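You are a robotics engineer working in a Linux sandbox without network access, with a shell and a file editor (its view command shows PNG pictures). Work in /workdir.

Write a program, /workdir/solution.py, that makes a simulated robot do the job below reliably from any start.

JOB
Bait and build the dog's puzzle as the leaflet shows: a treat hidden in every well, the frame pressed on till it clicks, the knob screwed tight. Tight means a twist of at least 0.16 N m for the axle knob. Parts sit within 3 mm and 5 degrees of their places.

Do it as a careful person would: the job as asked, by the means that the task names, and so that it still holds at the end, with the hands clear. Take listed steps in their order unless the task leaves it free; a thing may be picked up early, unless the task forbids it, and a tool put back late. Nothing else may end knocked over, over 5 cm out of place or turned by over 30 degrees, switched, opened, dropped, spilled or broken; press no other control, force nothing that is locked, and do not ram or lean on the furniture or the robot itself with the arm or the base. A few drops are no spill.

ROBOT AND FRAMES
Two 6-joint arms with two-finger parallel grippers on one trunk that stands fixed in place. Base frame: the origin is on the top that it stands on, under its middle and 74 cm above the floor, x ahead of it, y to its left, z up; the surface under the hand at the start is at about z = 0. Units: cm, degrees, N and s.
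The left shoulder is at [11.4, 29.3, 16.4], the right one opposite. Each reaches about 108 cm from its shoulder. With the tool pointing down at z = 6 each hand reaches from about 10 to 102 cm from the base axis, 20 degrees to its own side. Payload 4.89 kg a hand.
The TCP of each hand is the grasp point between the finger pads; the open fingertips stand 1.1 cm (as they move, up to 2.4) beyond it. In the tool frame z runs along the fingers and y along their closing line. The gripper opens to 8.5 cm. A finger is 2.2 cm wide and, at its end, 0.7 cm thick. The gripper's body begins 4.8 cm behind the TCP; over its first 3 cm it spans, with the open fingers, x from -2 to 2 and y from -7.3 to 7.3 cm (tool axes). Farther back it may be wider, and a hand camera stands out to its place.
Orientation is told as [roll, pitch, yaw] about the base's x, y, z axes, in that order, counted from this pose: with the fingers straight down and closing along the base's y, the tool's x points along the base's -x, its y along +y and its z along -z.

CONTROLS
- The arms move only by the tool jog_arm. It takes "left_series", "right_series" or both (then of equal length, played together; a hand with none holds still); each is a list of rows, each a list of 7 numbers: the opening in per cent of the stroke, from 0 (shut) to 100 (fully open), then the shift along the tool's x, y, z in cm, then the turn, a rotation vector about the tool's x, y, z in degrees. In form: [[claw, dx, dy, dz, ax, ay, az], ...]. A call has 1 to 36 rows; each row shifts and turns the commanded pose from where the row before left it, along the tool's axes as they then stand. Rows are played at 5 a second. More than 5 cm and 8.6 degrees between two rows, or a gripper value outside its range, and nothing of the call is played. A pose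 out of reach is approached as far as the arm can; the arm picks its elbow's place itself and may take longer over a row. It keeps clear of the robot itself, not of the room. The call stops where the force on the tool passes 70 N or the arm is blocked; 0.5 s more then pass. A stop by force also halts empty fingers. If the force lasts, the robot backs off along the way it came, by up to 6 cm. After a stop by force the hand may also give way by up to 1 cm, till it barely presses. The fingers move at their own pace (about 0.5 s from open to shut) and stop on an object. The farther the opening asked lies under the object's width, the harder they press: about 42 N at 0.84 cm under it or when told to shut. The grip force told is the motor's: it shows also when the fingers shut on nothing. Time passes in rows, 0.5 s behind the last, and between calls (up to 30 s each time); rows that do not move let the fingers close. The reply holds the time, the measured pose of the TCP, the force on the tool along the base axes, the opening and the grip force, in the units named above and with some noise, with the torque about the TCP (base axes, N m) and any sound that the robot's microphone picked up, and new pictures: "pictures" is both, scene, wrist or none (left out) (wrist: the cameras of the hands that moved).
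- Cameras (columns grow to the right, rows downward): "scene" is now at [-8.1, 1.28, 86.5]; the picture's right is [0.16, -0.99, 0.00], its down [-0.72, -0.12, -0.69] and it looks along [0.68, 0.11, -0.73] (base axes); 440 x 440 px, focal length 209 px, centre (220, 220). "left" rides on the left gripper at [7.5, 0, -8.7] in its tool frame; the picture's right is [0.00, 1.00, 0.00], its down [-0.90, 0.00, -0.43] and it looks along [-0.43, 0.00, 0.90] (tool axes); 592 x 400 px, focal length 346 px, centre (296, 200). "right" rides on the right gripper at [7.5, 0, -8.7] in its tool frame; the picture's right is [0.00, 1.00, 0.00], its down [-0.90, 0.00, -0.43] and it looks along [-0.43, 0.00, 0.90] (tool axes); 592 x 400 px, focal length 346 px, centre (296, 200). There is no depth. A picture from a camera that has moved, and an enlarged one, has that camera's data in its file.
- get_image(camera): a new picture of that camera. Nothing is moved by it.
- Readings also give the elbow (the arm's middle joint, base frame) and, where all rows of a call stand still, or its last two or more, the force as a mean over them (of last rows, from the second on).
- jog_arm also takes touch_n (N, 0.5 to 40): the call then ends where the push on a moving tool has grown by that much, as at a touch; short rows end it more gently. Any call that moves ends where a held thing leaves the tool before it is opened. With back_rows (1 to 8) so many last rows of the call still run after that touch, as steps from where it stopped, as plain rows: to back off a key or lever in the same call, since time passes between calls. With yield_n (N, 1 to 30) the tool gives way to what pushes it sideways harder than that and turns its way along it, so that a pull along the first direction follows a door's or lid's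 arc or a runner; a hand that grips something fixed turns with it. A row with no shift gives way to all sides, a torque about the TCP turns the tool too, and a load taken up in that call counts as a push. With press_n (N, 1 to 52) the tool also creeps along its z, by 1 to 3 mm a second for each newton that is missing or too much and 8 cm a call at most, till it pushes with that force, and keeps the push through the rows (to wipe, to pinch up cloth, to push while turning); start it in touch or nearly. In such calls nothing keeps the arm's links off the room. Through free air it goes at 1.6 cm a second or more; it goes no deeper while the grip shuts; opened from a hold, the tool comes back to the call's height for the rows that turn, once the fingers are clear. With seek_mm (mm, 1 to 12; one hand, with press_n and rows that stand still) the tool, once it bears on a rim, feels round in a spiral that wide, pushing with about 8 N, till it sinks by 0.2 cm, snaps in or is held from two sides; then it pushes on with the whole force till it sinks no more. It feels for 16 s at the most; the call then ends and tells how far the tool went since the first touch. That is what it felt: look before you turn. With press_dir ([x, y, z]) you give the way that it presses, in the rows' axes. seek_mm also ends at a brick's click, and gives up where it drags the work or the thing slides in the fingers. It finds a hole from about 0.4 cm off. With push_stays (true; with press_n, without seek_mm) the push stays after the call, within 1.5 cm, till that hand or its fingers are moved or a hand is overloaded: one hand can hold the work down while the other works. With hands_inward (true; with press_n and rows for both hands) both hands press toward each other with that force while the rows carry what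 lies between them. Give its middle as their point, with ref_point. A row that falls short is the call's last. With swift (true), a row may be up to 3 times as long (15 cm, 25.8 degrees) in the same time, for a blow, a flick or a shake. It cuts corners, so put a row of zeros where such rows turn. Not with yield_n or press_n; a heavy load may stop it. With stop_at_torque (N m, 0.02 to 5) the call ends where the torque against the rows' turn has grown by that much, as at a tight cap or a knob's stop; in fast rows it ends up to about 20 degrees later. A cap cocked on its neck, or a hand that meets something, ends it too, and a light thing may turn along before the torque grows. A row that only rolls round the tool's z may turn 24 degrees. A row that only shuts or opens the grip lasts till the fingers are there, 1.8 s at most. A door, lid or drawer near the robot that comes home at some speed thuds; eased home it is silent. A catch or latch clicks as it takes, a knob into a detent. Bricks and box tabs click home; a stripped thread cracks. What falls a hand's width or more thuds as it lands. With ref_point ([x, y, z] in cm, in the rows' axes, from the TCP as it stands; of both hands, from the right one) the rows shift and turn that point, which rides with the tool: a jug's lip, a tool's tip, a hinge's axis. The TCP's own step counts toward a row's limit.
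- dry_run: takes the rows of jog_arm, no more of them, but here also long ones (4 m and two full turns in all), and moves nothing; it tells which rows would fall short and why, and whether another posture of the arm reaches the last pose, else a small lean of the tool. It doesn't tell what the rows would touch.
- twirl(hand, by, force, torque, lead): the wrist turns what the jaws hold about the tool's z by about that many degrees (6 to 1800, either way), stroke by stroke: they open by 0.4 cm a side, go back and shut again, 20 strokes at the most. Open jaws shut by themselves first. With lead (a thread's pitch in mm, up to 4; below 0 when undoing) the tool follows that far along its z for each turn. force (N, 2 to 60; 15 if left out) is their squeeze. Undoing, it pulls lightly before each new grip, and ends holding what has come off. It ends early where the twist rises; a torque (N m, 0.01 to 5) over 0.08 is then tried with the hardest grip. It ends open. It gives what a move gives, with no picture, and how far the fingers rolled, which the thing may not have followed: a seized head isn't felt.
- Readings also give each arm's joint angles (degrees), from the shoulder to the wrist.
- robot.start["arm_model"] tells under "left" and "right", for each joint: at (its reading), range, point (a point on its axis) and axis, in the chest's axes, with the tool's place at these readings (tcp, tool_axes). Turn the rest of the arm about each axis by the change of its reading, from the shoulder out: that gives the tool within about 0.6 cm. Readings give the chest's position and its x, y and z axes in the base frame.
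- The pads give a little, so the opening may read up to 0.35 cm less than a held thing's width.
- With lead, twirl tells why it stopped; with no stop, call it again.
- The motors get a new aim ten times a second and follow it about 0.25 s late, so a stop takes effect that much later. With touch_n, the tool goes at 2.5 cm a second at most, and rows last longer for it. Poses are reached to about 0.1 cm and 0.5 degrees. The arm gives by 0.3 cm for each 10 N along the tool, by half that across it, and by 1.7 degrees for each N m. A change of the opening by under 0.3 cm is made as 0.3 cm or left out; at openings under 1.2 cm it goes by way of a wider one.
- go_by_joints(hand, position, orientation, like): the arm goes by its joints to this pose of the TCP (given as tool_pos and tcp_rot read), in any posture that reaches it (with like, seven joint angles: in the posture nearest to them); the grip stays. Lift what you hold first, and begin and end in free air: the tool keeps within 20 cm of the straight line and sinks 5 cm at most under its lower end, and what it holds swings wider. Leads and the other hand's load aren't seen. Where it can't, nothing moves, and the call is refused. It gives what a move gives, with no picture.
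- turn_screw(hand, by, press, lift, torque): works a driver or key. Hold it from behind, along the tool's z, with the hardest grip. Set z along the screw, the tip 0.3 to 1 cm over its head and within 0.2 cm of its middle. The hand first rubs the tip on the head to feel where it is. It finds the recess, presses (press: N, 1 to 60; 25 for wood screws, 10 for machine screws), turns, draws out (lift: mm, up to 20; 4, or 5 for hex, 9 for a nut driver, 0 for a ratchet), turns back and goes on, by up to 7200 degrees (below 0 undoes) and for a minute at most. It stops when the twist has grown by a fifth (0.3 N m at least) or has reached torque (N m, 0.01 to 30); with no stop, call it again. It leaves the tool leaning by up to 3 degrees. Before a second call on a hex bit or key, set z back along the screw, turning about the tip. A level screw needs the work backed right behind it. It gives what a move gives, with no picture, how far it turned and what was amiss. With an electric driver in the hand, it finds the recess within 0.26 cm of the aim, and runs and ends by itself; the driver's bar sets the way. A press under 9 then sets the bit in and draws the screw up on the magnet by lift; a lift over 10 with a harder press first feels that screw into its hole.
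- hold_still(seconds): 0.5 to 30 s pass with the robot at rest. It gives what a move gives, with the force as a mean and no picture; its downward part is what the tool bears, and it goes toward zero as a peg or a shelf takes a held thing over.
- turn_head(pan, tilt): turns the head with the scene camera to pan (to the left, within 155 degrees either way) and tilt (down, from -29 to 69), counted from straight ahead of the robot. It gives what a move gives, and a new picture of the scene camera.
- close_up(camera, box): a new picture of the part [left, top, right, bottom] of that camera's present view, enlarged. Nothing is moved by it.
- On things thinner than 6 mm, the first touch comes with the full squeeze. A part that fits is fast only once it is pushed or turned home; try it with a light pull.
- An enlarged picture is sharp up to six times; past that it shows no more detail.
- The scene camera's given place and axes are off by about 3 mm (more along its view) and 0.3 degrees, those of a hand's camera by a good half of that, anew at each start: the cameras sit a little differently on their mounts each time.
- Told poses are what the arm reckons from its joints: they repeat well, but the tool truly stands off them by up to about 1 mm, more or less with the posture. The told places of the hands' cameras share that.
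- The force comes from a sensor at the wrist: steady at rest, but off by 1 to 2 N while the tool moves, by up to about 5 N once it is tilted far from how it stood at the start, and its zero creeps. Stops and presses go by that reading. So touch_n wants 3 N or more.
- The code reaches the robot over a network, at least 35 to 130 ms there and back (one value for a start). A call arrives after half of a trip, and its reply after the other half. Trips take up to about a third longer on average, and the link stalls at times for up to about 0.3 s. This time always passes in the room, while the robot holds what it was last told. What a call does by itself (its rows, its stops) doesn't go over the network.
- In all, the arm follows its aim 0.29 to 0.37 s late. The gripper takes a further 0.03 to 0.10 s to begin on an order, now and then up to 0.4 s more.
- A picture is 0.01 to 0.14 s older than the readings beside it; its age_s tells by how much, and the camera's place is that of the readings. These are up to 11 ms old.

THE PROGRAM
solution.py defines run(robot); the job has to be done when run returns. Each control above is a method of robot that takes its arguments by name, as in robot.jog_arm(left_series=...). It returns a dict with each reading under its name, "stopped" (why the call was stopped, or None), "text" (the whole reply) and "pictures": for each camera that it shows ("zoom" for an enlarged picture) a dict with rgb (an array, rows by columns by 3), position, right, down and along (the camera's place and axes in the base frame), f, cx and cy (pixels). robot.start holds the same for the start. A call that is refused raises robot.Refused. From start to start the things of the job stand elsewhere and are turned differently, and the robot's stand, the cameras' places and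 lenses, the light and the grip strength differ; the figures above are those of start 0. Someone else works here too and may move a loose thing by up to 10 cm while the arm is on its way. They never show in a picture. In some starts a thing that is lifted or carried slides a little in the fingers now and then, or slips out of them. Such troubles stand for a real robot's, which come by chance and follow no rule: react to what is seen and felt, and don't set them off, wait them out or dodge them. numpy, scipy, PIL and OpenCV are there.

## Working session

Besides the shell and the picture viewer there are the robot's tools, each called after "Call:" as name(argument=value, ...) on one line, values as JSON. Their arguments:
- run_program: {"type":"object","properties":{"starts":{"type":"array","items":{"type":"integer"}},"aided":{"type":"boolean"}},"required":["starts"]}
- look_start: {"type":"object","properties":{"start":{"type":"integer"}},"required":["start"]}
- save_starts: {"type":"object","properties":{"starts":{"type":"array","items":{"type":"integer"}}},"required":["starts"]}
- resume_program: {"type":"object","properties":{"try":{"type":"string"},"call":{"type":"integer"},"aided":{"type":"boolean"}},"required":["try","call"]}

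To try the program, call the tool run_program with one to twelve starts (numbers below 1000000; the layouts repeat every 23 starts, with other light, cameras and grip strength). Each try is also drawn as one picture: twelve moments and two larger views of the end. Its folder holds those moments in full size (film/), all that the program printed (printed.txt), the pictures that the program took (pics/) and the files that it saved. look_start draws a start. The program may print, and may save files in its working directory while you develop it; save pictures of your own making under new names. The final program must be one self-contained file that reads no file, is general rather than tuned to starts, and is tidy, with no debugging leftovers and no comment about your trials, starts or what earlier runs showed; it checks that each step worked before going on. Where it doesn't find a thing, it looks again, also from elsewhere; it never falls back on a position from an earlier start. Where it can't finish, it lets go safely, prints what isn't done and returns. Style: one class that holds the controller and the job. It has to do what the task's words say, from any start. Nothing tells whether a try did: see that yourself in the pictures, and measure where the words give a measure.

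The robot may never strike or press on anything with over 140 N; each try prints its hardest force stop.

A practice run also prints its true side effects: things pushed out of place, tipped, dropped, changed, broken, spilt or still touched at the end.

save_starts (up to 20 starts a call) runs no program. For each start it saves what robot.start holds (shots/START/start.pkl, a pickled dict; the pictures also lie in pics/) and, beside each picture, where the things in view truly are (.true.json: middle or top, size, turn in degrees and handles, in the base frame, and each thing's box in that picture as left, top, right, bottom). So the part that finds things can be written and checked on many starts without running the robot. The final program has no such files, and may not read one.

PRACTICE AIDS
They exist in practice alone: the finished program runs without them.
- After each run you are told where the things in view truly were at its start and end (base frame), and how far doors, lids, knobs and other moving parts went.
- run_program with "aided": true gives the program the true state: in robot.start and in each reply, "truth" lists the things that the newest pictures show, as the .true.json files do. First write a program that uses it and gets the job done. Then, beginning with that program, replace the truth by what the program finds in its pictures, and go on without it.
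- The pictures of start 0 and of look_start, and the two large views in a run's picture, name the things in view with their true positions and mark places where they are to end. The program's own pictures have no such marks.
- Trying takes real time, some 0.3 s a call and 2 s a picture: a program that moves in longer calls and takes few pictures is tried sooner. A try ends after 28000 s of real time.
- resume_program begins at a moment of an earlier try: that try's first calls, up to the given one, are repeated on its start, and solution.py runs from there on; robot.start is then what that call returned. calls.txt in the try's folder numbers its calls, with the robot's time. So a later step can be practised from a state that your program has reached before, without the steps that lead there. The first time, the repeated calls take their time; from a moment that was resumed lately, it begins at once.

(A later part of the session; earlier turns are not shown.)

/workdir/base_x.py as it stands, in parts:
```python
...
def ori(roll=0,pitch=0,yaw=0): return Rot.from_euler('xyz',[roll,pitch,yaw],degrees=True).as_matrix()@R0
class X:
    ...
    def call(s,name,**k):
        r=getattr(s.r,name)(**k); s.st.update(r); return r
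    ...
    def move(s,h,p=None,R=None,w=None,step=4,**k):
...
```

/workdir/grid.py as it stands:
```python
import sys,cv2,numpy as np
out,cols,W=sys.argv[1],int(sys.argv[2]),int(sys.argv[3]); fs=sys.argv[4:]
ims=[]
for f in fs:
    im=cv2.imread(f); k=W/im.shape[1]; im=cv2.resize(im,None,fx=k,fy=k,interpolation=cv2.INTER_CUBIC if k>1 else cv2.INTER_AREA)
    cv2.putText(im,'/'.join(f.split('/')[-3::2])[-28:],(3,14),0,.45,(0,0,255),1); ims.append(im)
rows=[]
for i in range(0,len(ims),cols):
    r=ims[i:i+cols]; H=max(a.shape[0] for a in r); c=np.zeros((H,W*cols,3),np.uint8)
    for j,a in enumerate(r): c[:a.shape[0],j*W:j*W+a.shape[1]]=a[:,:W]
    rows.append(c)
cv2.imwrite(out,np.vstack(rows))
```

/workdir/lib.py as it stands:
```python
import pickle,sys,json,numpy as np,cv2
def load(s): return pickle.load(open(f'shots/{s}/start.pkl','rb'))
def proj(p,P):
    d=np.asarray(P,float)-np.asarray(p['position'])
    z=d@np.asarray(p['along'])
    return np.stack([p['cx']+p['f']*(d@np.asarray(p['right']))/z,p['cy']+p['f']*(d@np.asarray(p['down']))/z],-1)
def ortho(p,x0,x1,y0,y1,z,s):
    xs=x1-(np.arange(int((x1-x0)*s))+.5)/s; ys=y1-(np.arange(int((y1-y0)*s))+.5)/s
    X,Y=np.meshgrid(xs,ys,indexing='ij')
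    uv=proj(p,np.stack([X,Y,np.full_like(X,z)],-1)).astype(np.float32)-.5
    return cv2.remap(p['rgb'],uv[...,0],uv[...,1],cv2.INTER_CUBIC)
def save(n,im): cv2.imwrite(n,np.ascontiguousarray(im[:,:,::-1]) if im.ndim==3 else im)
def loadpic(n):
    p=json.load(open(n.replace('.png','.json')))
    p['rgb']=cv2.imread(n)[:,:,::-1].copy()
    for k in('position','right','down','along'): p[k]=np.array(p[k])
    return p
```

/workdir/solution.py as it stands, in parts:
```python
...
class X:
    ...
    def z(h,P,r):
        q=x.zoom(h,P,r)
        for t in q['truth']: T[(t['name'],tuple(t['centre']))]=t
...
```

View /workdir/pics/z.png

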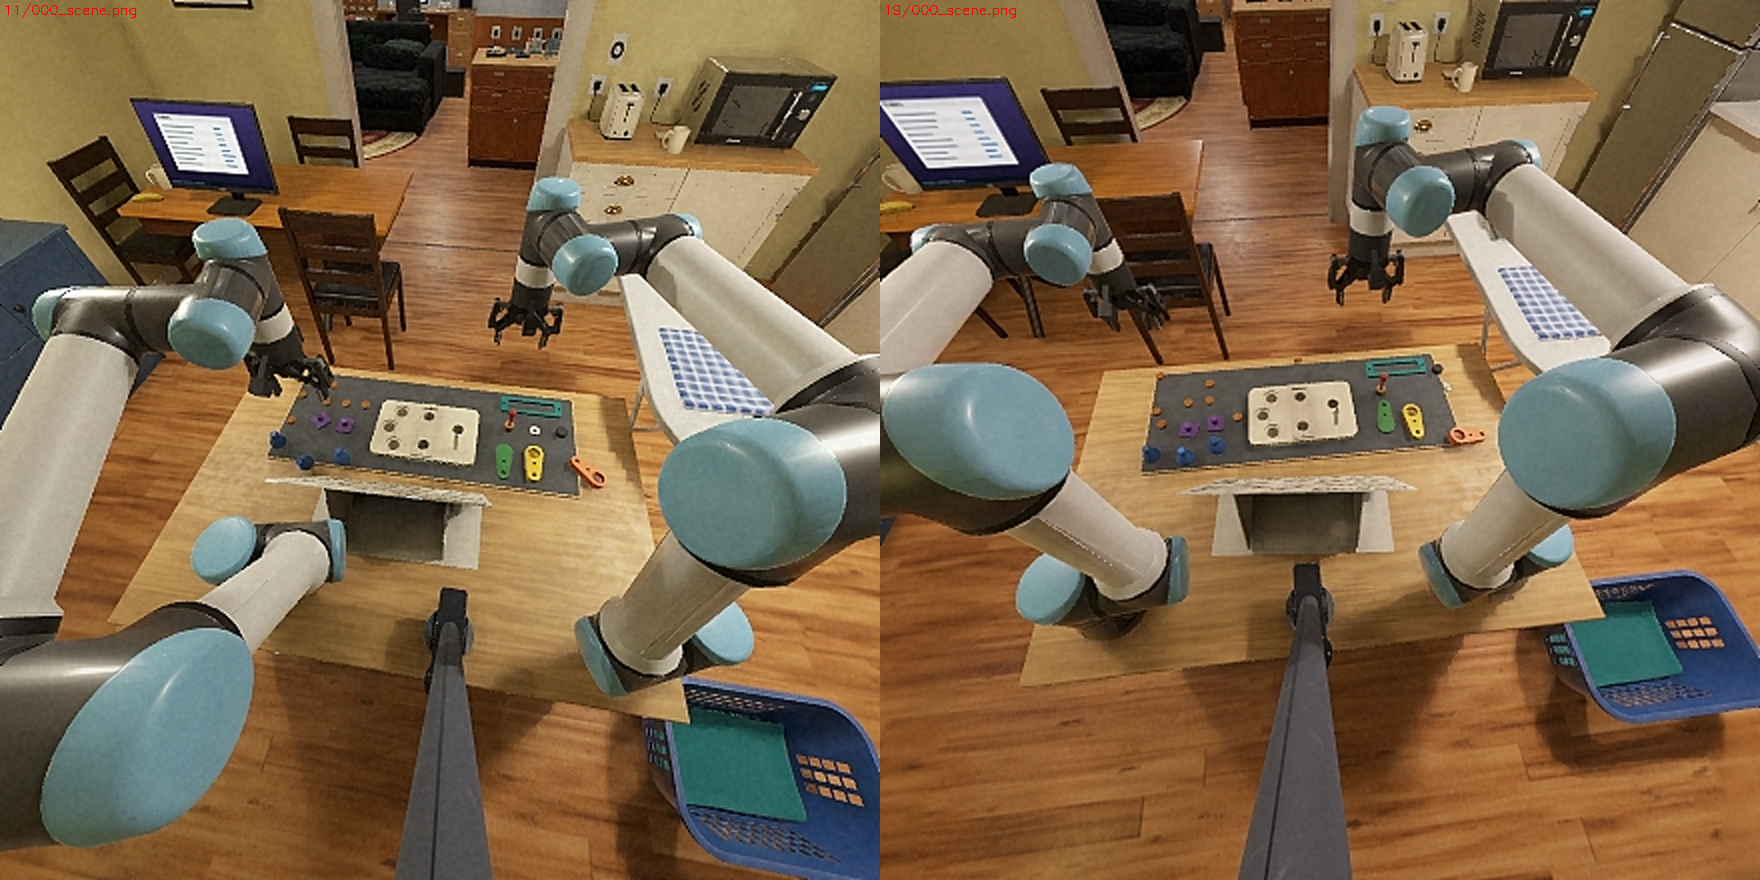

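```bash
cd /workdir; python3 -c "
import json
for t in json.load(open('shots/2/pics/000_scene.true.json'))['things']:
    if t['name'] in('axle knob','slider frame'): print(t)
"
cat > meas.py <<'E'
from lib import *
def plane(p,O,U,V,hu,hv,s):
    u=(np.arange(int(2*hu*s))+.5)/s-hu; v=hv-(np.arange(int(2*hv*s))+.5)/s
    P=np.array(O)+u[None,:,None]*np.array(U)+v[:,None,None]*np.array(V)
    uv=proj(p,P).astype(np.float32)-.5
    im=cv2.remap(p['rgb'],uv[...,0],uv[...,1],cv2.INTER_CUBIC)
    im=(255*(im/255.)**.75).astype(np.uint8); g=im.copy()
    for k in np.arange(-20,20.1,.5):
        if abs(k)<hu: x=int((k+hu)*s); cv2.line(g,(x,0),(x,9999),(0,255,255),1); cv2.putText(im,f'{k:g}',(x+1,10),0,.35,(255,0,0)) if k%1==0 else 0
        kk=k-np.dot(O,V)*(V[2]==1)
        if abs(kk)<hv: y=int((hv-kk)*s); cv2.line(g,(0,y),(9999,y),(0,255,255),1); cv2.putText(im,f'{k:g}',(0,y-1),0,.35,(255,0,0))
    return cv2.addWeighted(im,.75,g,.25,0)
def ray(p,uv):
    d=p['along']+(uv[0]-p['cx'])/p['f']*p['right']+(uv[1]-p['cy'])/p['f']*p['down']; return d
def hit(p,uv,z):
    d=ray(p,uv); return p['position']+d*(z-p['position'][2])/d[2]
L=lambda n:loadpic(f'runs/007_start11/pics/{n:03d}_zoom.png')
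def circ(p,c,z,r,w=.15):
    from scipy.ndimage import map_coordinates as mc
    c=np.array(c,float)
    for it in range(4):
        a=np.linspace(0,2*np.pi,90,endpoint=False); t=r+np.linspace(-w,w,61); D=np.stack([np.cos(a),np.sin(a)],1)
        P=c+D[:,None]*t[None,:,None]; uv=proj(p,np.concatenate([P,np.full(P.shape[:2]+(1,),z)],-1))-.5
        I=np.stack([mc(cv2.GaussianBlur(p['rgb'][...,k].astype(float),(0,0),1),[uv[...,1],uv[...,0]],order=1) for k in range(3)],-1)
        g=np.linalg.norm(np.gradient(I,axis=1),axis=-1); rr=t[g.argmax(1)]
        A=np.c_[D,np.ones(90)]; wt=np.ones(90)
        for _ in range(8):
            q=np.linalg.lstsq(A*wt[:,None],rr*wt,rcond=None)[0]; e=rr-A@q; wt=1/np.sqrt(1+(e/.01)**2)
        c=c+q[:2]; r=q[2]; w=max(w*.6,.05)
    return np.round([*c,r,np.median(abs(e))],3)
def prof(p,A,B,th=3):
    from scipy.ndimage import map_coordinates as mc
    from scipy.signal import find_peaks
    A=np.array(A,float);B=np.array(B,float); n=int(np.linalg.norm(np.diff(proj(p,[A,B]),axis=0))*4); P=np.linspace(A,B,n); uv=proj(p,P)-.5
    I=np.stack([mc(cv2.GaussianBlur(p['rgb'][...,k].astype(float),(0,0),1),[uv[...,1],uv[...,0]],order=3) for k in range(3)],-1)
    g=np.linalg.norm(np.gradient(I,axis=0),axis=-1)*4; k=np.argmax(abs(B-A))
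    return [(round(float(P[i,k]),2),int(g[i])) for i in find_peaks(g,height=th,distance=8)[0]]
E
python3 -c "
from meas import *
print(L(3)['rgb'].shape,L(6)['f'])
print('pinhole',circ(L(6),[48,4,],3.2,.5,.3),circ(L(8),[48.2,4,],3.2,.5,.3),'axle',circ(L(6),[44.8,4.1],9,.6),'well',circ(L(8),[51.8,4.2],3.2,1.7,.3))
print('chwell',circ(L(10),[55.2,13.2],3.2,1.7,.3),circ(L(12),[45,13.2],3.2,1.7,.3))
print('pegs',circ(L(10),[58.5,13.2],4.6,.3),circ(L(12),[41.8,13.2],4.6,.3))
print('cone',circ(L(15),[55.8,21.2],3.2,2.3,.3),circ(L(15),[55.8,21.2],2.6,1.7,.3),circ(L(17),[50.2,24],3.2,2.3,.4),circ(L(17),[50.2,24],2.6,1.7,.4))
for c,r,z in(([51.8,4.2],1.7,3.2),([48.3,4.2],.5,3.2),([55.2,13.2],1.7,3.2),([45,13.2],1.7,3.2),([55.8,21.5],2.3,3.2),([44.2,21.5],2.3,3.2),([50,24],2.3,3.2)): print(circ(L(3),c,z,r,.3))
print(prof(L(3),[50,-4,3.2],[50,30,3.2])); print(prof(L(3),[38,8,3.2],[62,8,3.2]))
print('rail',prof(L(10),[57.2,9,4.1],[57.2,17,4.1],2),prof(L(10),[56,14.8,4.1],[61,14.8,4.1],2),prof(L(12),[39,14.8,4.1],[44,14.8,4.1],2))
print('lid',prof(L(19),[37,-9.35,2],[50,-9.35,2]),circ(L(19),[40,-9.35],2,.63,.3),circ(L(19),[43.6,-9.35],2,.45,.3))
print('cup',prof(L(22),[37,-17.35,3],[50,-17.35,3]),circ(L(22),[40,-17.35],3,.63,.3),circ(L(22),[43.6,-17.35],3,.45,.3),circ(L(22),[47,-17.35],3,1.7,.3))
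print('ring',prof(L(24),[55.7,-20,1.8],[55.7,-16,1.8],1.5))
print('knob',prof(L(26),[55.8,-28,3],[55.8,-23,3],1))
print('frame',prof(L(29),[64.65,-28,2],[64.65,-6,2]),prof(L(29),[60,-17,2],[69,-17,2]),circ(L(31),[64.65,-8.5],2,.4,.3))
print('slider',prof(L(52),[46,37,3.6],[53,37,3.6],1.5))
im=[plane(L(35),[55.9,-25.6,2.5],[1,0,0],[0,0,1],2.5,3,70),plane(L(61),[49.7,37,2.5],[1,0,0],[0,0,1],2.5,3,70),plane(L(63),[41.4,54,3.3],[1,0,0],[0,0,1],2.5,3,70),plane(L(44),[44.8,4.1,9.5],[1,0,0],[0,0,1],1.25,1.5,140),plane(L(46),[58.4,13.1,4],[1,0,0],[0,0,1],1.25,1.5,140)]
im2=[plane(L(39),[55.7,-10.5,5],[1,0,0],[0,0,1],2.5,5,70),plane(L(41),[44.8,4.1,6.5],[1,0,0],[0,0,1],2.5,5,70),plane(L(26),[55.8,-25.4,2.6],[0,1,0],[-1,0,0],2.5,2.5,140),plane(L(65),[64.4,51.2,1.6],[1,0,0],[0,0,1],1.75,3.5,100)]
save('pics/z.png',np.vstack([np.hstack(im),np.hstack(im2)]))
"
```

```text
{'name': 'axle knob', 'centre': [65.4, -44.9, 2.1], 'size': [3.4, 3.4, 2.2], 'yaw': -126.0, 'tilt': 0, 'foot_top_z': [1.0, 3.2], 'box': [288, 167, 295, 173]}
{'name': 'slider frame', 'centre': [64.5, -32.0, 1.5], 'size': [5.8, 18.0, 0.9], 'yaw': 180.0, 'tilt': 0, 'foot_top_z': [1.0, 1.9], 'box': [251, 168, 285, 179]}
(400, 592, 3) 1213.1
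pinhole [4.8302e+01 4.0940e+00 4.6000e-01 4.0000e-03] [4.8371e+01 4.0980e+00 4.6300e-01 4.0000e-03] axle [4.4826e+01 4.0940e+00 5.8900e-01 2.0000e-03] well [5.1651e+01 4.0950e+00 1.6490e+00 4.0000e-03]
chwell [5.5031e+01 1.3100e+01 1.6430e+00 7.0000e-03] [4.5026e+01 1.3076e+01 1.6430e+00 7.0000e-03]
pegs [5.8429e+01 1.3091e+01 3.2600e-01 1.8000e-02] [4.1788e+01 1.3032e+01 2.8400e-01 1.0000e-02]
cone [5.6038e+01 2.1198e+01 2.2540e+00 5.0000e-03] [5.6036e+01 2.1202e+01 1.6230e+00 5.0000e-03] [5.0285e+01 2.3811e+01 2.2580e+00 3.0000e-03] [5.0284e+01 2.3820e+01 1.6260e+00 6.0000e-03]
[5.1614e+01 4.1350e+00 1.6170e+00 1.8000e-02]
[4.8321e+01 4.1010e+00 4.1100e-01 1.9000e-02]
[5.4995e+01 1.3058e+01 1.6080e+00 1.7000e-02]
[4.5055e+01 1.3066e+01 1.6090e+00 3.3000e-02]
[5.5800e+01 2.1207e+01 2.2510e+00 1.8000e-02]
[4.4285e+01 2.1235e+01 2.2580e+00 1.5000e-02]
[5.0046e+01 2.3809e+01 2.2600e+00 1.4000e-02]
[(-1.35, 78), (3.71, 19), (4.49, 22), (9.61, 9), (10.12, 33), (10.8, 61), (11.08, 8), (11.52, 30), (14.52, 9), (14.92, 8), (15.35, 31), (16.05, 45), (16.32, 5), (16.66, 26), (21.53, 42), (21.99, 32), (22.55, 11), (24.18, 7), (24.46, 6), (24.88, 18), (25.18, 17), (25.43, 6), (26.07, 48), (27.49, 80), (28.79, 4)]
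[(40.29, 3), (40.57, 81), (42.99, 5), (43.35, 12), (44.37, 6), (44.73, 13), (59.45, 84)]
rail [(9.4, 2), (9.52, 4), (10.23, 23), (10.88, 35), (10.95, 28), (11.14, 3), (11.59, 17), (14.44, 4), (14.6, 2), (15.03, 3), (15.13, 4), (15.22, 11), (15.3, 38), (15.94, 38), (16.51, 14), (16.7, 2)] [(56.99, 3), (57.12, 2), (57.29, 3), (57.46, 12), (57.61, 56), (58.99, 13), (59.22, 3), (59.31, 3), (59.39, 72)] [(40.2, 2), (40.39, 2), (40.5, 2), (40.57, 2), (40.65, 58), (40.81, 4), (40.9, 10), (40.99, 9), (41.07, 45), (42.45, 35), (42.57, 4), (42.64, 4), (42.78, 2)]
lid [(37.74, 256), (38.65, 17), (39.59, 39), (39.75, 11), (40.54, 3), (40.87, 49), (43.27, 46), (44.14, 47), (49.35, 18), (49.71, 245)] [ 4.023e+01 -9.415e+00  6.410e-01  5.000e-03] [ 4.3707e+01 -9.4430e+00  4.4100e-01  6.0000e-03]
cup [(37.7, 245), (38.64, 58), (39.58, 54), (39.72, 15), (39.9, 19), (40.85, 82), (43.27, 70), (44.12, 73), (45.33, 38), (45.57, 3), (47.86, 9), (48.01, 12), (48.12, 7), (48.34, 20), (48.6, 58), (49.35, 55), (49.71, 254)] [ 4.0212e+01 -1.7430e+01  6.4300e-01  4.0000e-03] [ 4.3691e+01 -1.7466e+01  4.3900e-01  8.0000e-03] [ 4.6968e+01 -1.7484e+01  1.6410e+00  7.0000e-03]
ring [(-19.45, 2), (-19.4, 84), (-18.75, 28), (-18.64, 57), (-18.43, 1), (-18.2, 4), (-18.16, 4), (-18.11, 4), (-18.05, 1), (-17.39, 79), (-17.32, 2), (-17.28, 1), (-16.68, 30), (-16.63, 66), (-16.17, 5), (-16.12, 4)]
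knob [(-27.28, 1), (-27.2, 1), (-27.07, 9), (-26.81, 9), (-25.93, 1), (-24.47, 1), (-24.21, 11), (-23.96, 7), (-23.09, 1)]
frame [(-25.93, 41), (-25.59, 67), (-25.3, 8), (-24.88, 73), (-23.95, 53), (-23.71, 16), (-23.42, 4), (-23.13, 20), (-10.34, 6), (-10.14, 28), (-9.19, 49), (-8.77, 17), (-8.48, 34), (-8.13, 35), (-7.72, 8)] [(61.81, 26), (62.99, 28), (66.1, 4), (66.34, 35), (67.54, 25)] [ 6.4667e+01 -8.5910e+00  5.2200e-01  4.0000e-02]
slider [(46.06, 1), (46.12, 1), (46.16, 1), (46.43, 1), (46.48, 1), (46.59, 2), (46.71, 3), (46.77, 1), (46.95, 1), (46.99, 2), (47.1, 3), (47.17, 2), (47.23, 2), (47.42, 2), (47.64, 12), (47.72, 35), (47.8, 2), (47.85, 1), (47.99, 2), (48.04, 1), (48.22, 2), (48.27, 1), (48.34, 2), (48.38, 3), (48.42, 2), (48.65, 2), (48.75, 3), (48.8, 3), (48.84, 1), (48.96, 2), (49.0, 2), (49.08, 3), (49.17, 3), (49.28, 2), (49.32, 1), (49.4, 14), (49.66, 2), (49.84, 1), (49.88, 2), (49.94, 1), (50.14, 2), (50.19, 2), (50.28, 2), (50.34, 2), (50.45, 7), (50.53, 2), (50.7, 7), (50.75, 2), (50.79, 1), (50.84, 2), (50.9, 1), (50.96, 1), (51.2, 2), (51.3, 2), (51.41, 2), (51.5, 2), (51.55, 2), (51.64, 2), (51.74, 3), (51.81, 1), (51.91, 1), (52.01, 3), (52.08, 24), (52.18, 1), (52.33, 1), (52.38, 2), (52.45, 2), (52.57, 2), (52.75, 2), (52.91, 1), (52.99, 1)]
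```

View /workdir/pics/z.png

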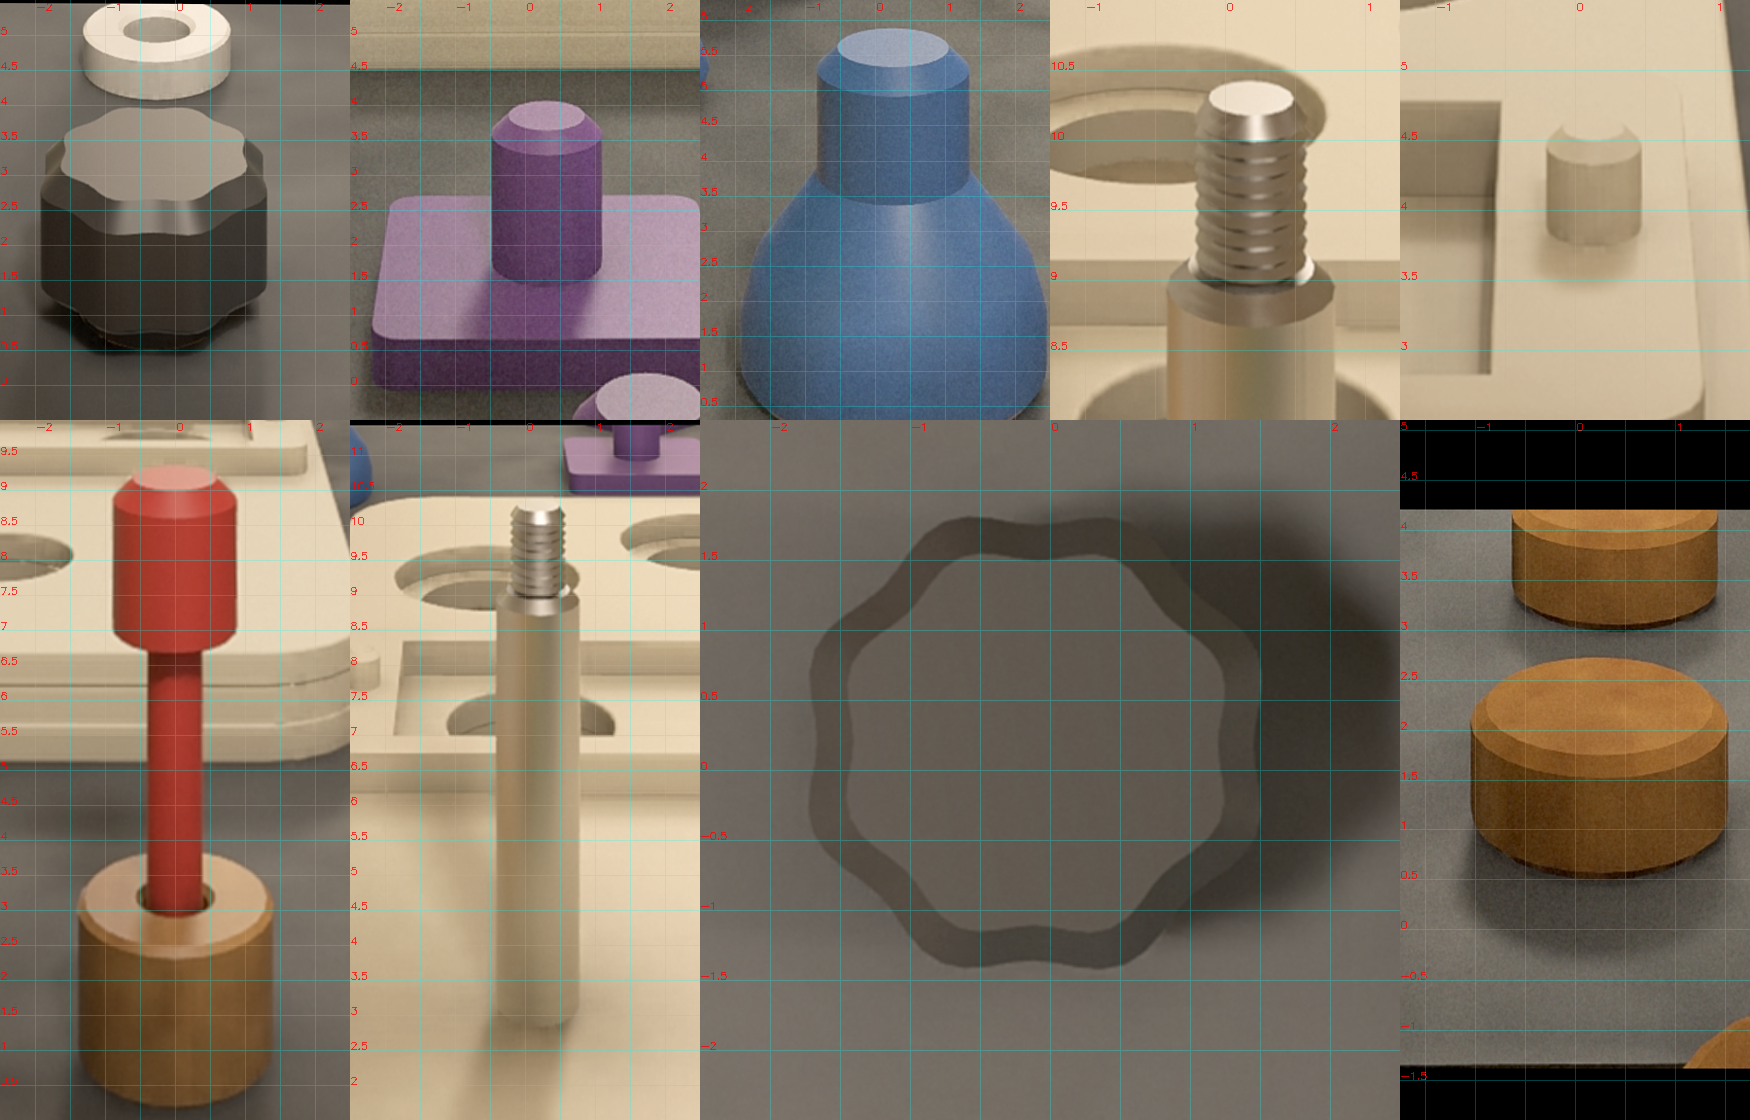

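```bash
cd /workdir
cat base_x.py > solution.py; cat >> solution.py <<'E'
import json,io,contextlib,time
def run(robot):
  with contextlib.redirect_stdout(open('log.txt','w',buffering=1)):
    x=X(robot)
    h='left'
    x.move('right',[50,-30,35],ori(0,0,-90),pictures='wrist')
    x.move('right',[75,-30,35],ori(0,0,-90),pictures='wrist')
    x.move(h,[64,20,20],ori())
    def rd(r): print('  ',r['time_s'],r[h+'_tool_pos'],r[h+'_tcp_rot'],r[h+'_contact_force'],r[h+'_width'],r['stopped'])
    for i in range(3): rd(x.call('hold_still',seconds=.5))
    for d in ([0,0,0],[0,0,0],[.03,0,0],[.03,0,0],[.03,0,0],[-.03,0,0],[-.03,0,0],[0,.03,0],[0,.03,0],[0,-.03,0],[0,-.03,0],[0,0,1],[0,0,-1],[1,0,0],[-1,0,0]):
        print(d,end=''); rd(x.call('jog_arm',left_series=[[100,*d,0,0,0],[100,0,0,0,0,0,0]]))
    for w in (8.5,7,5.8,4,2.6,1.6,0):
        x.move(h,[64,20,4.3],ori(),w=w); x.move(h,[64,20,4.3],ori())
        r=x.move(h,[64,20,1.8],ori(),step=.1,touch_n=4)
        rd(x.call('hold_still',seconds=.5))
    print(r['text'])
    x.move(h,[64,20,10],ori())
    for st in (.2,.5):
        r=x.move(h,[64,20,6],ori())
        r=x.move(h,[64,20,1.8],ori(),step=st,touch_n=4)
    x.move(h,[64,20,10],ori())
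E
```

```text
(no output)
```

Call:
run_program(starts=[11], aided=true)

```text
start 11: the program ran to its end; ended at 88 s after 55 calls; force stops 0; side effects: none; picture: runs/008_start11/film.png
truly, at the start (base frame, cm): swivel cup middle [43.6, -31.8, 1.7], turned -35.0 degrees; swivel cup middle [43.8, -17.5, 2.0], turned 90.0 degrees; swivel lid middle [43.8, -9.5, 1.5], turned 90.0 degrees; spacer ring middle [55.5, -18.0, 1.4], turned 90.0 degrees; lock pin middle [55.5, -10.5, 5.1], turned 90.0 degrees; puzzle slider middle [49.5, 37.0, 2.4], turned 90.0 degrees; puzzle slider middle [50.4, 44.6, 2.4], turned -45.0 degrees; hiding cone middle [38.4, 34.7, 3.3], turned 46.0 degrees; hiding cone middle [34.8, 44.0, 3.0], turned -14.0 degrees; hiding cone middle [41.1, 54.0, 3.3], turned 169.0 degrees; round dog treat middle [57.8, 33.0, 1.6], turned 90.0 degrees; round dog treat middle [57.5, 39.0, 1.6], turned 90.0 degrees; round dog treat middle [57.2, 45.0, 1.6], turned 90.0 degrees; round dog treat middle [48.8, 53.1, 1.6], turned 29.0 degrees; round dog treat middle [64.4, 45.3, 1.6], turned 90.0 degrees; round dog treat middle [64.1, 51.3, 1.6], turned 90.0 degrees
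truly, at the end (base frame, cm): swivel cup middle [43.6, -31.8, 1.7], turned -35.0 degrees; swivel cup middle [43.8, -17.5, 2.0], turned 90.0 degrees; swivel lid middle [43.8, -9.5, 1.5], turned 90.0 degrees; spacer ring middle [55.5, -18.0, 1.4], turned 90.0 degrees; puzzle slider middle [49.5, 37.0, 2.4], turned 90.0 degrees; puzzle slider middle [50.4, 44.6, 2.4], turned -45.0 degrees; hiding cone middle [38.4, 34.7, 3.3], turned 46.0 degrees; hiding cone middle [34.8, 44.0, 3.0], turned -14.0 degrees; hiding cone middle [41.1, 54.0, 3.3], turned 169.0 degrees; round dog treat middle [57.8, 33.0, 1.6], turned 90.0 degrees; round dog treat middle [57.5, 39.0, 1.6], turned 90.0 degrees; round dog treat middle [57.2, 45.0, 1.6], turned 90.0 degrees; round dog treat middle [48.8, 53.1, 1.6], turned 29.0 degrees; round dog treat middle [64.4, 45.3, 1.6], turned 90.0 degrees; round dog treat middle [64.1, 51.3, 1.6], turned 90.0 degrees; axle knob middle [55.5, -25.5, 2.1], turned 90.0 degrees
```

```bash
cd /workdir; cut -c1-250 runs/008*/log.txt | grep -v -e "^right_" -e "^chest" -e "^left_"; python3 - <<'E'
from lib import *
from base_x import ori
for s in range(5):
    d=load(s)
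    for h in('left','right'):
        p=d['pictures'][h]; R=np.array(d['arm_model'][h]['tool_axes']).T
        print(s,h,np.round(R.T@(p['position']-d[h+'_tool_pos']),2),np.round(R.T@p['along'],4),np.round(R.T@p['right'],4))
import glob
a=[loadpic(f)['rgb'] for f in sorted(glob.glob('runs/008*/pics/*right.png'))[1:]]
b=loadpic('runs/006_start0/pics/005_right.png')['rgb']
c=cv2.resize(load(0)['pictures']['scene']['rgb'][260:360,155:303+10],(632,400),interpolation=cv2.INTER_CUBIC)
save('pics/z.png',np.vstack([np.hstack(a+[c[:,:40]*0]),np.hstack([b,c])]))
E
```

```text
right [ 50. -30.  35.] -> [50.0, -29.99, 35.02] [0.2, 0.1, -90.0] [0.0, 0.8, 0.3] 8.53 0.1 None
right [ 75. -30.  35.] -> [74.98, -30.01, 34.87] [-0.3, -0.1, -89.9] [-0.4, 1.0, -0.4] 8.53 0.1 None
left [64. 20. 20.] -> [64.01, 19.97, 20.02] [0.1, 0.2, 0.0] [-0.5, 0.1, 0.4] 8.53 0.0 None
   9.0 [64.0, 19.97, 20.03] [0.0, 0.0, 0.0] [-0.5, 0.0, 0.4] 8.53 None
   10.1 [64.0, 19.97, 20.03] [0.0, 0.0, 0.0] [-0.7, 0.1, 0.5] 8.53 None
   11.2 [64.0, 19.97, 20.03] [0.0, 0.0, 0.0] [-0.5, 0.3, -0.1] 8.53 None
[0, 0, 0]   12.4 [64.0, 19.97, 20.03] [0.0, 0.0, 0.0] [-0.6, 0.2, 0.2] 8.53 None
[0, 0, 0]   13.5 [64.0, 19.97, 20.03] [0.0, 0.0, 0.0] [-0.2, 0.0, 0.0] 8.53 None
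[0.03, 0, 0]   14.6 [64.0, 19.97, 20.03] [0.0, 0.0, 0.0] [-0.7, -0.2, 0.3] 8.53 None
[0.03, 0, 0]   15.7 [64.0, 19.97, 20.03] [0.0, 0.0, 0.0] [-0.8, 0.1, 0.2] 8.53 None
[0.03, 0, 0]   16.8 [63.88, 19.95, 20.03] [0.0, 0.0, 0.0] [-0.3, -0.2, 0.2] 8.53 None
[-0.03, 0, 0]   17.9 [63.88, 19.95, 20.02] [0.0, 0.0, 0.0] [-0.6, -0.3, 0.2] 8.53 None
[-0.03, 0, 0]   19.1 [63.99, 19.95, 20.0] [0.0, 0.0, 0.0] [0.0, -0.1, -0.1] 8.53 None
[0, 0.03, 0]   20.2 [63.99, 19.95, 20.0] [0.0, 0.0, 0.0] [0.0, -0.1, 0.0] 8.53 None
[0, 0.03, 0]   21.3 [63.98, 20.07, 20.02] [0.0, 0.0, 0.0] [-0.7, -0.1, -0.4] 8.53 None
[0, -0.03, 0]   22.4 [63.98, 20.07, 20.02] [0.0, 0.0, 0.0] [-0.5, 0.0, -0.4] 8.53 None
[0, -0.03, 0]   23.5 [63.98, 19.94, 20.01] [0.0, 0.0, 0.0] [-0.5, -0.1, -0.3] 8.53 None
[0, 0, 1]   24.6 [63.98, 19.96, 19.06] [0.0, 0.0, 0.0] [-0.1, 0.2, -0.2] 8.53 None
[0, 0, -1]   25.7 [63.99, 19.96, 20.04] [0.0, 0.0, 0.0] [0.0, -0.2, 0.0] 8.53 None
[1, 0, 0]   26.9 [63.01, 19.94, 20.02] [0.0, 0.0, 0.0] [0.1, -0.1, 0.0] 8.53 None
[-1, 0, 0]   28.0 [64.0, 20.0, 20.01] [0.0, 0.0, 0.0] [-0.5, 0.0, 0.1] 8.53 None
left [64.  20.   4.3] -> [63.95, 19.96, 4.31] [0.0, 0.1, 0.0] [0.2, -0.3, -0.2] 8.53 0.1 None
left [64.  20.   4.3] -> [64.05, 19.96, 4.32] [0.0, 0.0, 0.0] [-0.6, -0.3, 0.0] 8.53 0.0 None
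left [64.  20.   1.8] -> [64.04, 19.98, 2.06] [0.0, 0.0, 0.0] [-0.1, -0.5, 0.4] 8.53 0.3 stopped in row 26 (left hand): the force on the tool changed by as much as was asked; the commanded pose now lies on the row's line, as far along as the tool got
   37.3 [64.04, 19.98, 2.06] [0.0, 0.0, 0.0] [-0.5, -0.5, 0.0] 8.53 None
left [64.  20.   4.3] -> [63.97, 20.07, 4.3] [0.0, 0.0, 0.0] [-0.4, -0.1, -0.7] 7.0 0.1 None
left [64.  20.   4.3] -> [63.99, 19.95, 4.27] [0.0, 0.0, 0.0] [-0.1, -0.6, -0.8] 7.0 0.0 None
left [64.  20.   1.8] -> [64.03, 19.96, 2.61] [0.0, 0.0, 0.0] [-0.2, 0.0, 0.1] 7.0 0.3 stopped in row 20 (left hand): the force on the tool changed by as much as was asked; the commanded pose now lies on the row's line, as far along as the tool got
   45.5 [64.04, 19.96, 2.61] [0.0, 0.0, 0.0] [0.1, 0.0, 0.4] 7.0 None
left [64.  20.   4.3] -> [64.01, 19.98, 4.3] [0.0, 0.0, 0.0] [-0.2, -0.5, -0.7] 5.65 0.1 None
left [64.  20.   4.3] -> [64.01, 19.98, 4.3] [0.0, 0.0, 0.0] [-0.2, -0.4, -0.5] 5.65 0.0 None
left [64.  20.   1.8] -> [63.97, 19.98, 2.95] [0.0, 0.0, 0.0] [-0.2, -0.1, 0.0] 5.65 0.1 stopped in row 16 (left hand): the force on the tool changed by as much as was asked; the commanded pose now lies on the row's line, as far along as the tool got
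   52.9 [63.97, 19.98, 2.95] [0.0, 0.0, 0.0] [-0.3, 0.0, -0.3] 5.65 None
left [64.  20.   4.3] -> [63.96, 20.08, 4.27] [0.0, 0.1, 0.0] [-0.1, -0.7, -0.3] 4.05 0.0 None
left [64.  20.   4.3] -> [63.98, 19.97, 4.25] [0.0, 0.1, 0.0] [-0.1, -0.1, 0.2] 4.05 0.0 None
left [64.  20.   1.8] -> [64.05, 19.95, 3.2] [0.0, 0.0, 0.0] [-0.4, -0.1, 0.0] 4.05 0.0 stopped in row 13 (left hand): the force on the tool changed by as much as was asked; the commanded pose now lies on the row's line, as far along as the tool got
   59.1 [64.05, 19.95, 3.2] [0.0, 0.0, 0.0] [-0.4, -0.4, -0.1] 4.05 None
left [64.  20.   4.3] -> [64.01, 19.97, 4.3] [0.0, -0.5, 0.0] [-0.4, -0.4, -0.3] 2.65 0.0 None
left [64.  20.   4.3] -> [64.0, 20.07, 4.27] [-0.1, 0.2, 0.0] [-0.4, -0.5, -0.1] 2.65 0.0 None
left [64.  20.   1.8] -> [64.01, 20.05, 3.34] [0.0, 0.2, 0.0] [-0.5, 0.0, 0.1] 2.65 0.1 stopped in row 13 (left hand): the force on the tool changed by as much as was asked; the commanded pose now lies on the row's line, as far along as the tool got
   65.9 [64.01, 20.05, 3.34] [0.0, 0.2, 0.0] [-0.5, -0.3, -0.1] 2.65 None
left [64.  20.   4.3] -> [63.95, 19.97, 4.33] [0.0, 0.2, 0.0] [0.1, 0.2, -0.1] 1.55 0.0 None
left [64.  20.   4.3] -> [64.04, 19.98, 4.25] [0.0, -0.3, 0.0] [-0.5, -0.3, -0.3] 1.55 0.1 None
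left [64.  20.   1.8] -> [64.05, 19.96, 3.41] [0.0, -0.3, 0.0] [0.1, -0.4, 0.6] 1.55 0.0 stopped in row 11 (left hand): the force on the tool changed by as much as was asked; the commanded pose now lies on the row's line, as far along as the tool got
   71.7 [64.05, 19.95, 3.41] [0.0, -0.3, 0.0] [0.0, -0.2, 0.3] 1.55 None
left [64.  20.   4.3] -> [63.96, 20.09, 4.31] [-0.1, 0.2, 0.0] [-0.3, -0.5, -0.3] 0.0 35.5 None
left [64.  20.   4.3] -> [63.96, 19.96, 4.28] [-0.1, 0.2, 0.0] [-0.7, 0.0, -0.5] 0.0 35.4 None
left [64.  20.   1.8] -> [64.01, 19.94, 3.37] [0.0, -0.3, 0.0] [0.2, -0.3, 0.3] 0.0 35.1 stopped in row 12 (left hand): the force on the tool changed by as much as was asked; the commanded pose now lies on the row's line, as far along as the tool got
   77.7 [64.01, 19.94, 3.37] [0.0, -0.3, 0.0] [0.1, -0.1, 0.1] 0.0 None
time_s: 76.6
left joints allow a turn about the tool's z of: [180.0, -160.0]
head pan, tilt: [8.5, 55.6]
stopped in row 12 (left hand): the force on the tool changed by as much as was asked; the commanded pose now lies on the row's line, as far along as the tool got
left [64. 20. 10.] -> [64.03, 20.05, 10.01] [-0.1, 0.1, 0.0] [-0.1, -0.4, -0.4] 0.0 34.5 None
left [64. 20.  6.] -> [63.99, 20.03, 5.99] [-0.1, 0.2, 0.0] [-0.5, -0.3, 0.0] 0.0 35.2 None
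left [64.  20.   1.8] -> [64.04, 20.02, 3.35] [-0.1, 0.2, 0.0] [-0.1, 0.0, 0.5] 0.0 35.3 stopped in row 16 (left hand): the force on the tool changed by as much as was asked; the commanded pose now lies on the row's line, as far along as the tool got
left [64. 20.  6.] -> [63.87, 20.02, 6.02] [0.0, -0.3, 0.0] [0.0, 0.0, -0.2] 0.0 35.8 None
left [64.  20.   1.8] -> [63.93, 20.02, 3.36] [0.1, -0.2, 0.0] [-0.1, 0.6, 1.1] 0.0 35.0 stopped in row 8 (left hand): the force on the tool changed by as much as was asked; the commanded pose now lies on the row's line, as far along as the tool got
left [64. 20. 10.] -> [64.07, 19.96, 10.0] [0.0, 0.1, 0.0] [0.0, 0.1, -0.4] 0.0 35.3 None
0 left [ 7.45  0.07 -8.77] [-4.294e-01  9.000e-04  9.031e-01] [-1.e-04  1.e+00 -9.e-04]
0 right [ 7.63 -0.07 -8.7 ] [-4.292e-01  6.000e-04  9.032e-01] [ 1.e-04  1.e+00 -8.e-04]
1 left [ 7.45  0.07 -8.76] [-4.295e-01  8.000e-04  9.030e-01] [ 1.6e-03  1.0e+00 -1.0e-04]
1 right [ 7.67 -0.05 -8.75] [-4.295e-01  7.000e-04  9.031e-01] [ 1.2e-03  1.0e+00 -2.0e-04]
2 left [ 7.47  0.06 -8.76] [-0.4305 -0.0011  0.9026] [-2.4e-03  1.0e+00  1.0e-04]
2 right [ 7.63 -0.04 -8.73] [-4.303e-01 -6.000e-04  9.027e-01] [-2.4e-03  1.0e+00 -4.0e-04]
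3 left [ 7.46  0.05 -8.77] [-4.309e-01 -9.000e-04  9.024e-01] [-4.e-04  1.e+00  6.e-04]
3 right [ 7.62 -0.06 -8.73] [-4.312e-01 -6.000e-04  9.023e-01] [-2.e-04  1.e+00  6.e-04]
4 left [ 7.45  0.05 -8.72] [-0.431  -0.0025  0.9024] [-0.0015  1.      0.002 ]
4 right [ 7.66 -0.08 -8.74] [-0.431  -0.0021  0.9023] [-0.0013  1.      0.0017]
```

View /workdir/pics/z.png

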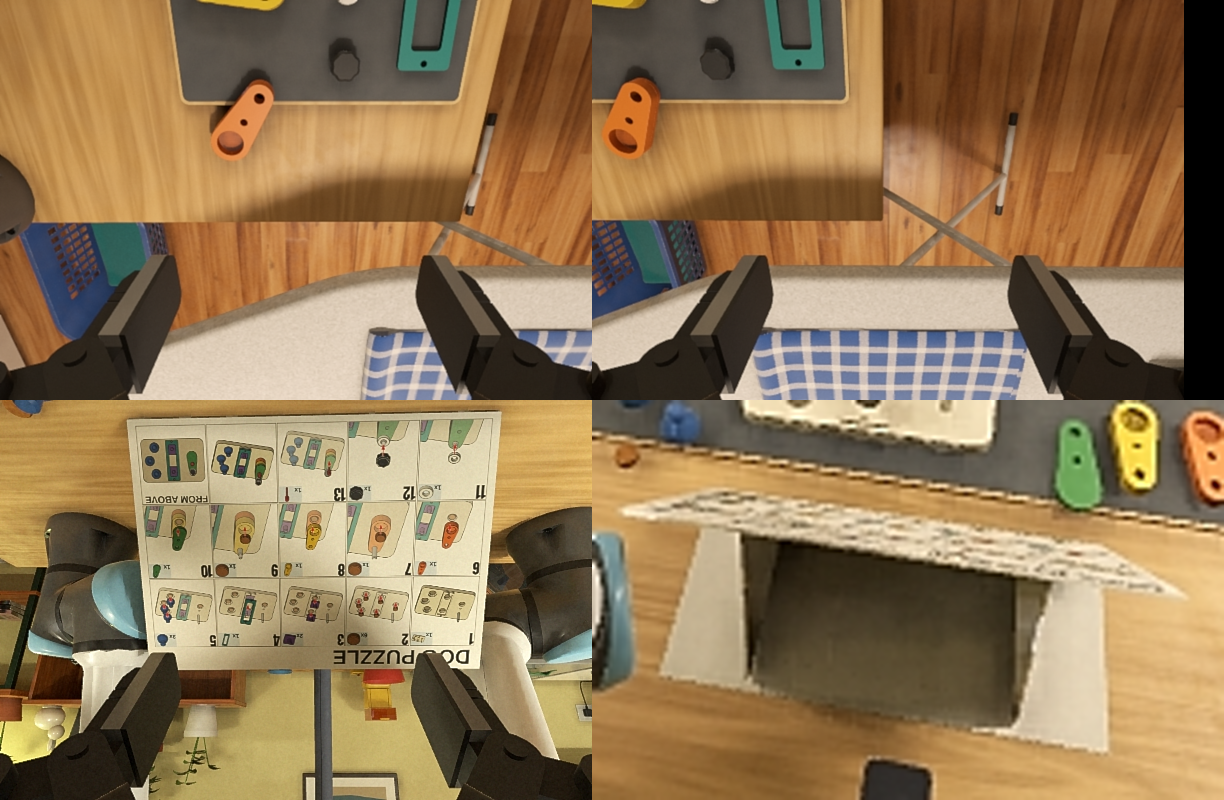

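```bash
cd /workdir; python3 - <<'E'
from meas import *
import glob
np.set_printoptions(suppress=True,precision=1)
def tri(*o):
    A=np.zeros((3,3));b=np.zeros(3)
    for p,uv in o:
        d=ray(p,uv);d/=np.linalg.norm(d);M=np.eye(3)-np.outer(d,d);A+=M;b+=M@p['position']
    return np.linalg.solve(A,b)
a,b=[loadpic(f) for f in sorted(glob.glob('runs/008*/pics/*right.png'))[1:]]
print('mat',hit(a,(184,105),1),hit(a,(459,103),1),'table',hit(a,(460,220),0))
for z in(10,14,18): print('iron',hit(a,(370,266),z),hit(b,(725-592,268),z),hit(a,(370,330),z),hit(b,(745-592,330),z))
w=loadpic('runs/006_start0/pics/005_right.png');s=load(0)['pictures']['scene']
S=lambda u,v:(155+(u-592)/4,260+(v-400)/4)
for x,y in(((127,19),(702,490)),((501,11),(1108,546)),((150,268),(618,513)),((480,268),(1190,597))): print(tri((w,x),(s,S(*y))))
print(hit(s,S(660,672),0),hit(s,S(1108,750),0))
l=load(0)['pictures']['left']; print(hit(l,(345,282),1),hit(l,(461,300),0))
# easel in all starts
for k in range(23):
    p=load(k)['pictures']['scene']; im=ortho(p,10,36,-30,55,0,4).astype(float)
    m=((im[...,2]/im[...,0]>.66)&(im.mean(2)>90)).astype(np.uint8); m=cv2.morphologyEx(cv2.morphologyEx(m,cv2.MORPH_CLOSE,np.ones((3,9))),cv2.MORPH_OPEN,np.ones((5,5)))
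    n,lab,st,_=cv2.connectedComponentsWithStats(m); i=1+st[1:,2].argmax(); v,u=np.nonzero(lab==i); x=36-v/4;y=55-u/4
    i1=np.argmax(x+.25*y);i2=np.argmax(x-.25*y); print(k,(x[i1].item(),y[i1].item()),(x[i2].item(),y[i2].item()),end='; ')
E
```

```text
mat [ 36.6 -29.9   1. ] [ 69.9 -29.7   1. ] table [ 73.8 -46.4   0. ]
iron [ 58.9 -47.1  10. ] [ 55.4 -47.6  10. ] [ 59.8 -57.4  10. ] [ 56.  -57.6  10. ]
iron [ 57.8 -44.2  14. ] [ 57.7 -44.6  14. ] [ 58.7 -53.3  14. ] [ 58.3 -53.4  14. ]
iron [ 56.8 -41.3  18. ] [ 60.  -41.6  18. ] [ 57.5 -49.1  18. ] [ 60.5 -49.2  18. ]
[31.9 24.   0.5]
[ 32.5 -18.8   0.8]
[17.3 23.4 26.2]
[ 17.6 -18.5  26.5]
[13.7 23.4  0. ] [ 13.9 -18.6   0. ]
[70.  51.7  1. ] [74.  68.5  0. ]
0 (32.75, 23.75) (33.0, -19.0); 1 (28.75, 32.5) (27.75, -10.75); 2 (31.25, 23.5) (27.25, -20.25); 3 (30.75, 26.25) (29.75, -16.75); 4 (23.75, 33.0) (27.5, -21.0); 5 (28.5, 21.0) (28.0, -21.0); 6 (35.0, 55.0) (29.75, -17.5); 7 (21.0, 55.0) (28.0, -15.25); 8 (30.5, 30.5) (30.75, -11.5); 9 (28.25, 23.25) (29.0, -20.0); 10 (29.0, 27.0) (31.5, -14.75); 11 (29.5, 55.0) (33.25, -4.0); 12 (30.5, 36.0) (31.5, -9.75); 13 (31.25, 33.75) (29.75, -9.25); 14 (31.0, 50.25) (31.75, -6.25); 15 (36.0, 55.0) (30.25, -13.0); 16 (28.75, 35.75) (28.0, -8.25); 17 (30.75, 24.5) (25.75, -18.25); 18 (36.0, 55.0) (32.0, -29.75); 19 (32.75, 22.25) (29.75, -21.0); 20 (30.0, 31.0) (28.75, -10.25); 21 (33.0, 30.25) (32.5, -29.75); 22 (26.5, 22.25) (32.0, -29.75); <stdin>:20: RuntimeWarning: invalid value encountered in divide
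<stdin>:20: RuntimeWarning: divide by zero encountered in divide
```

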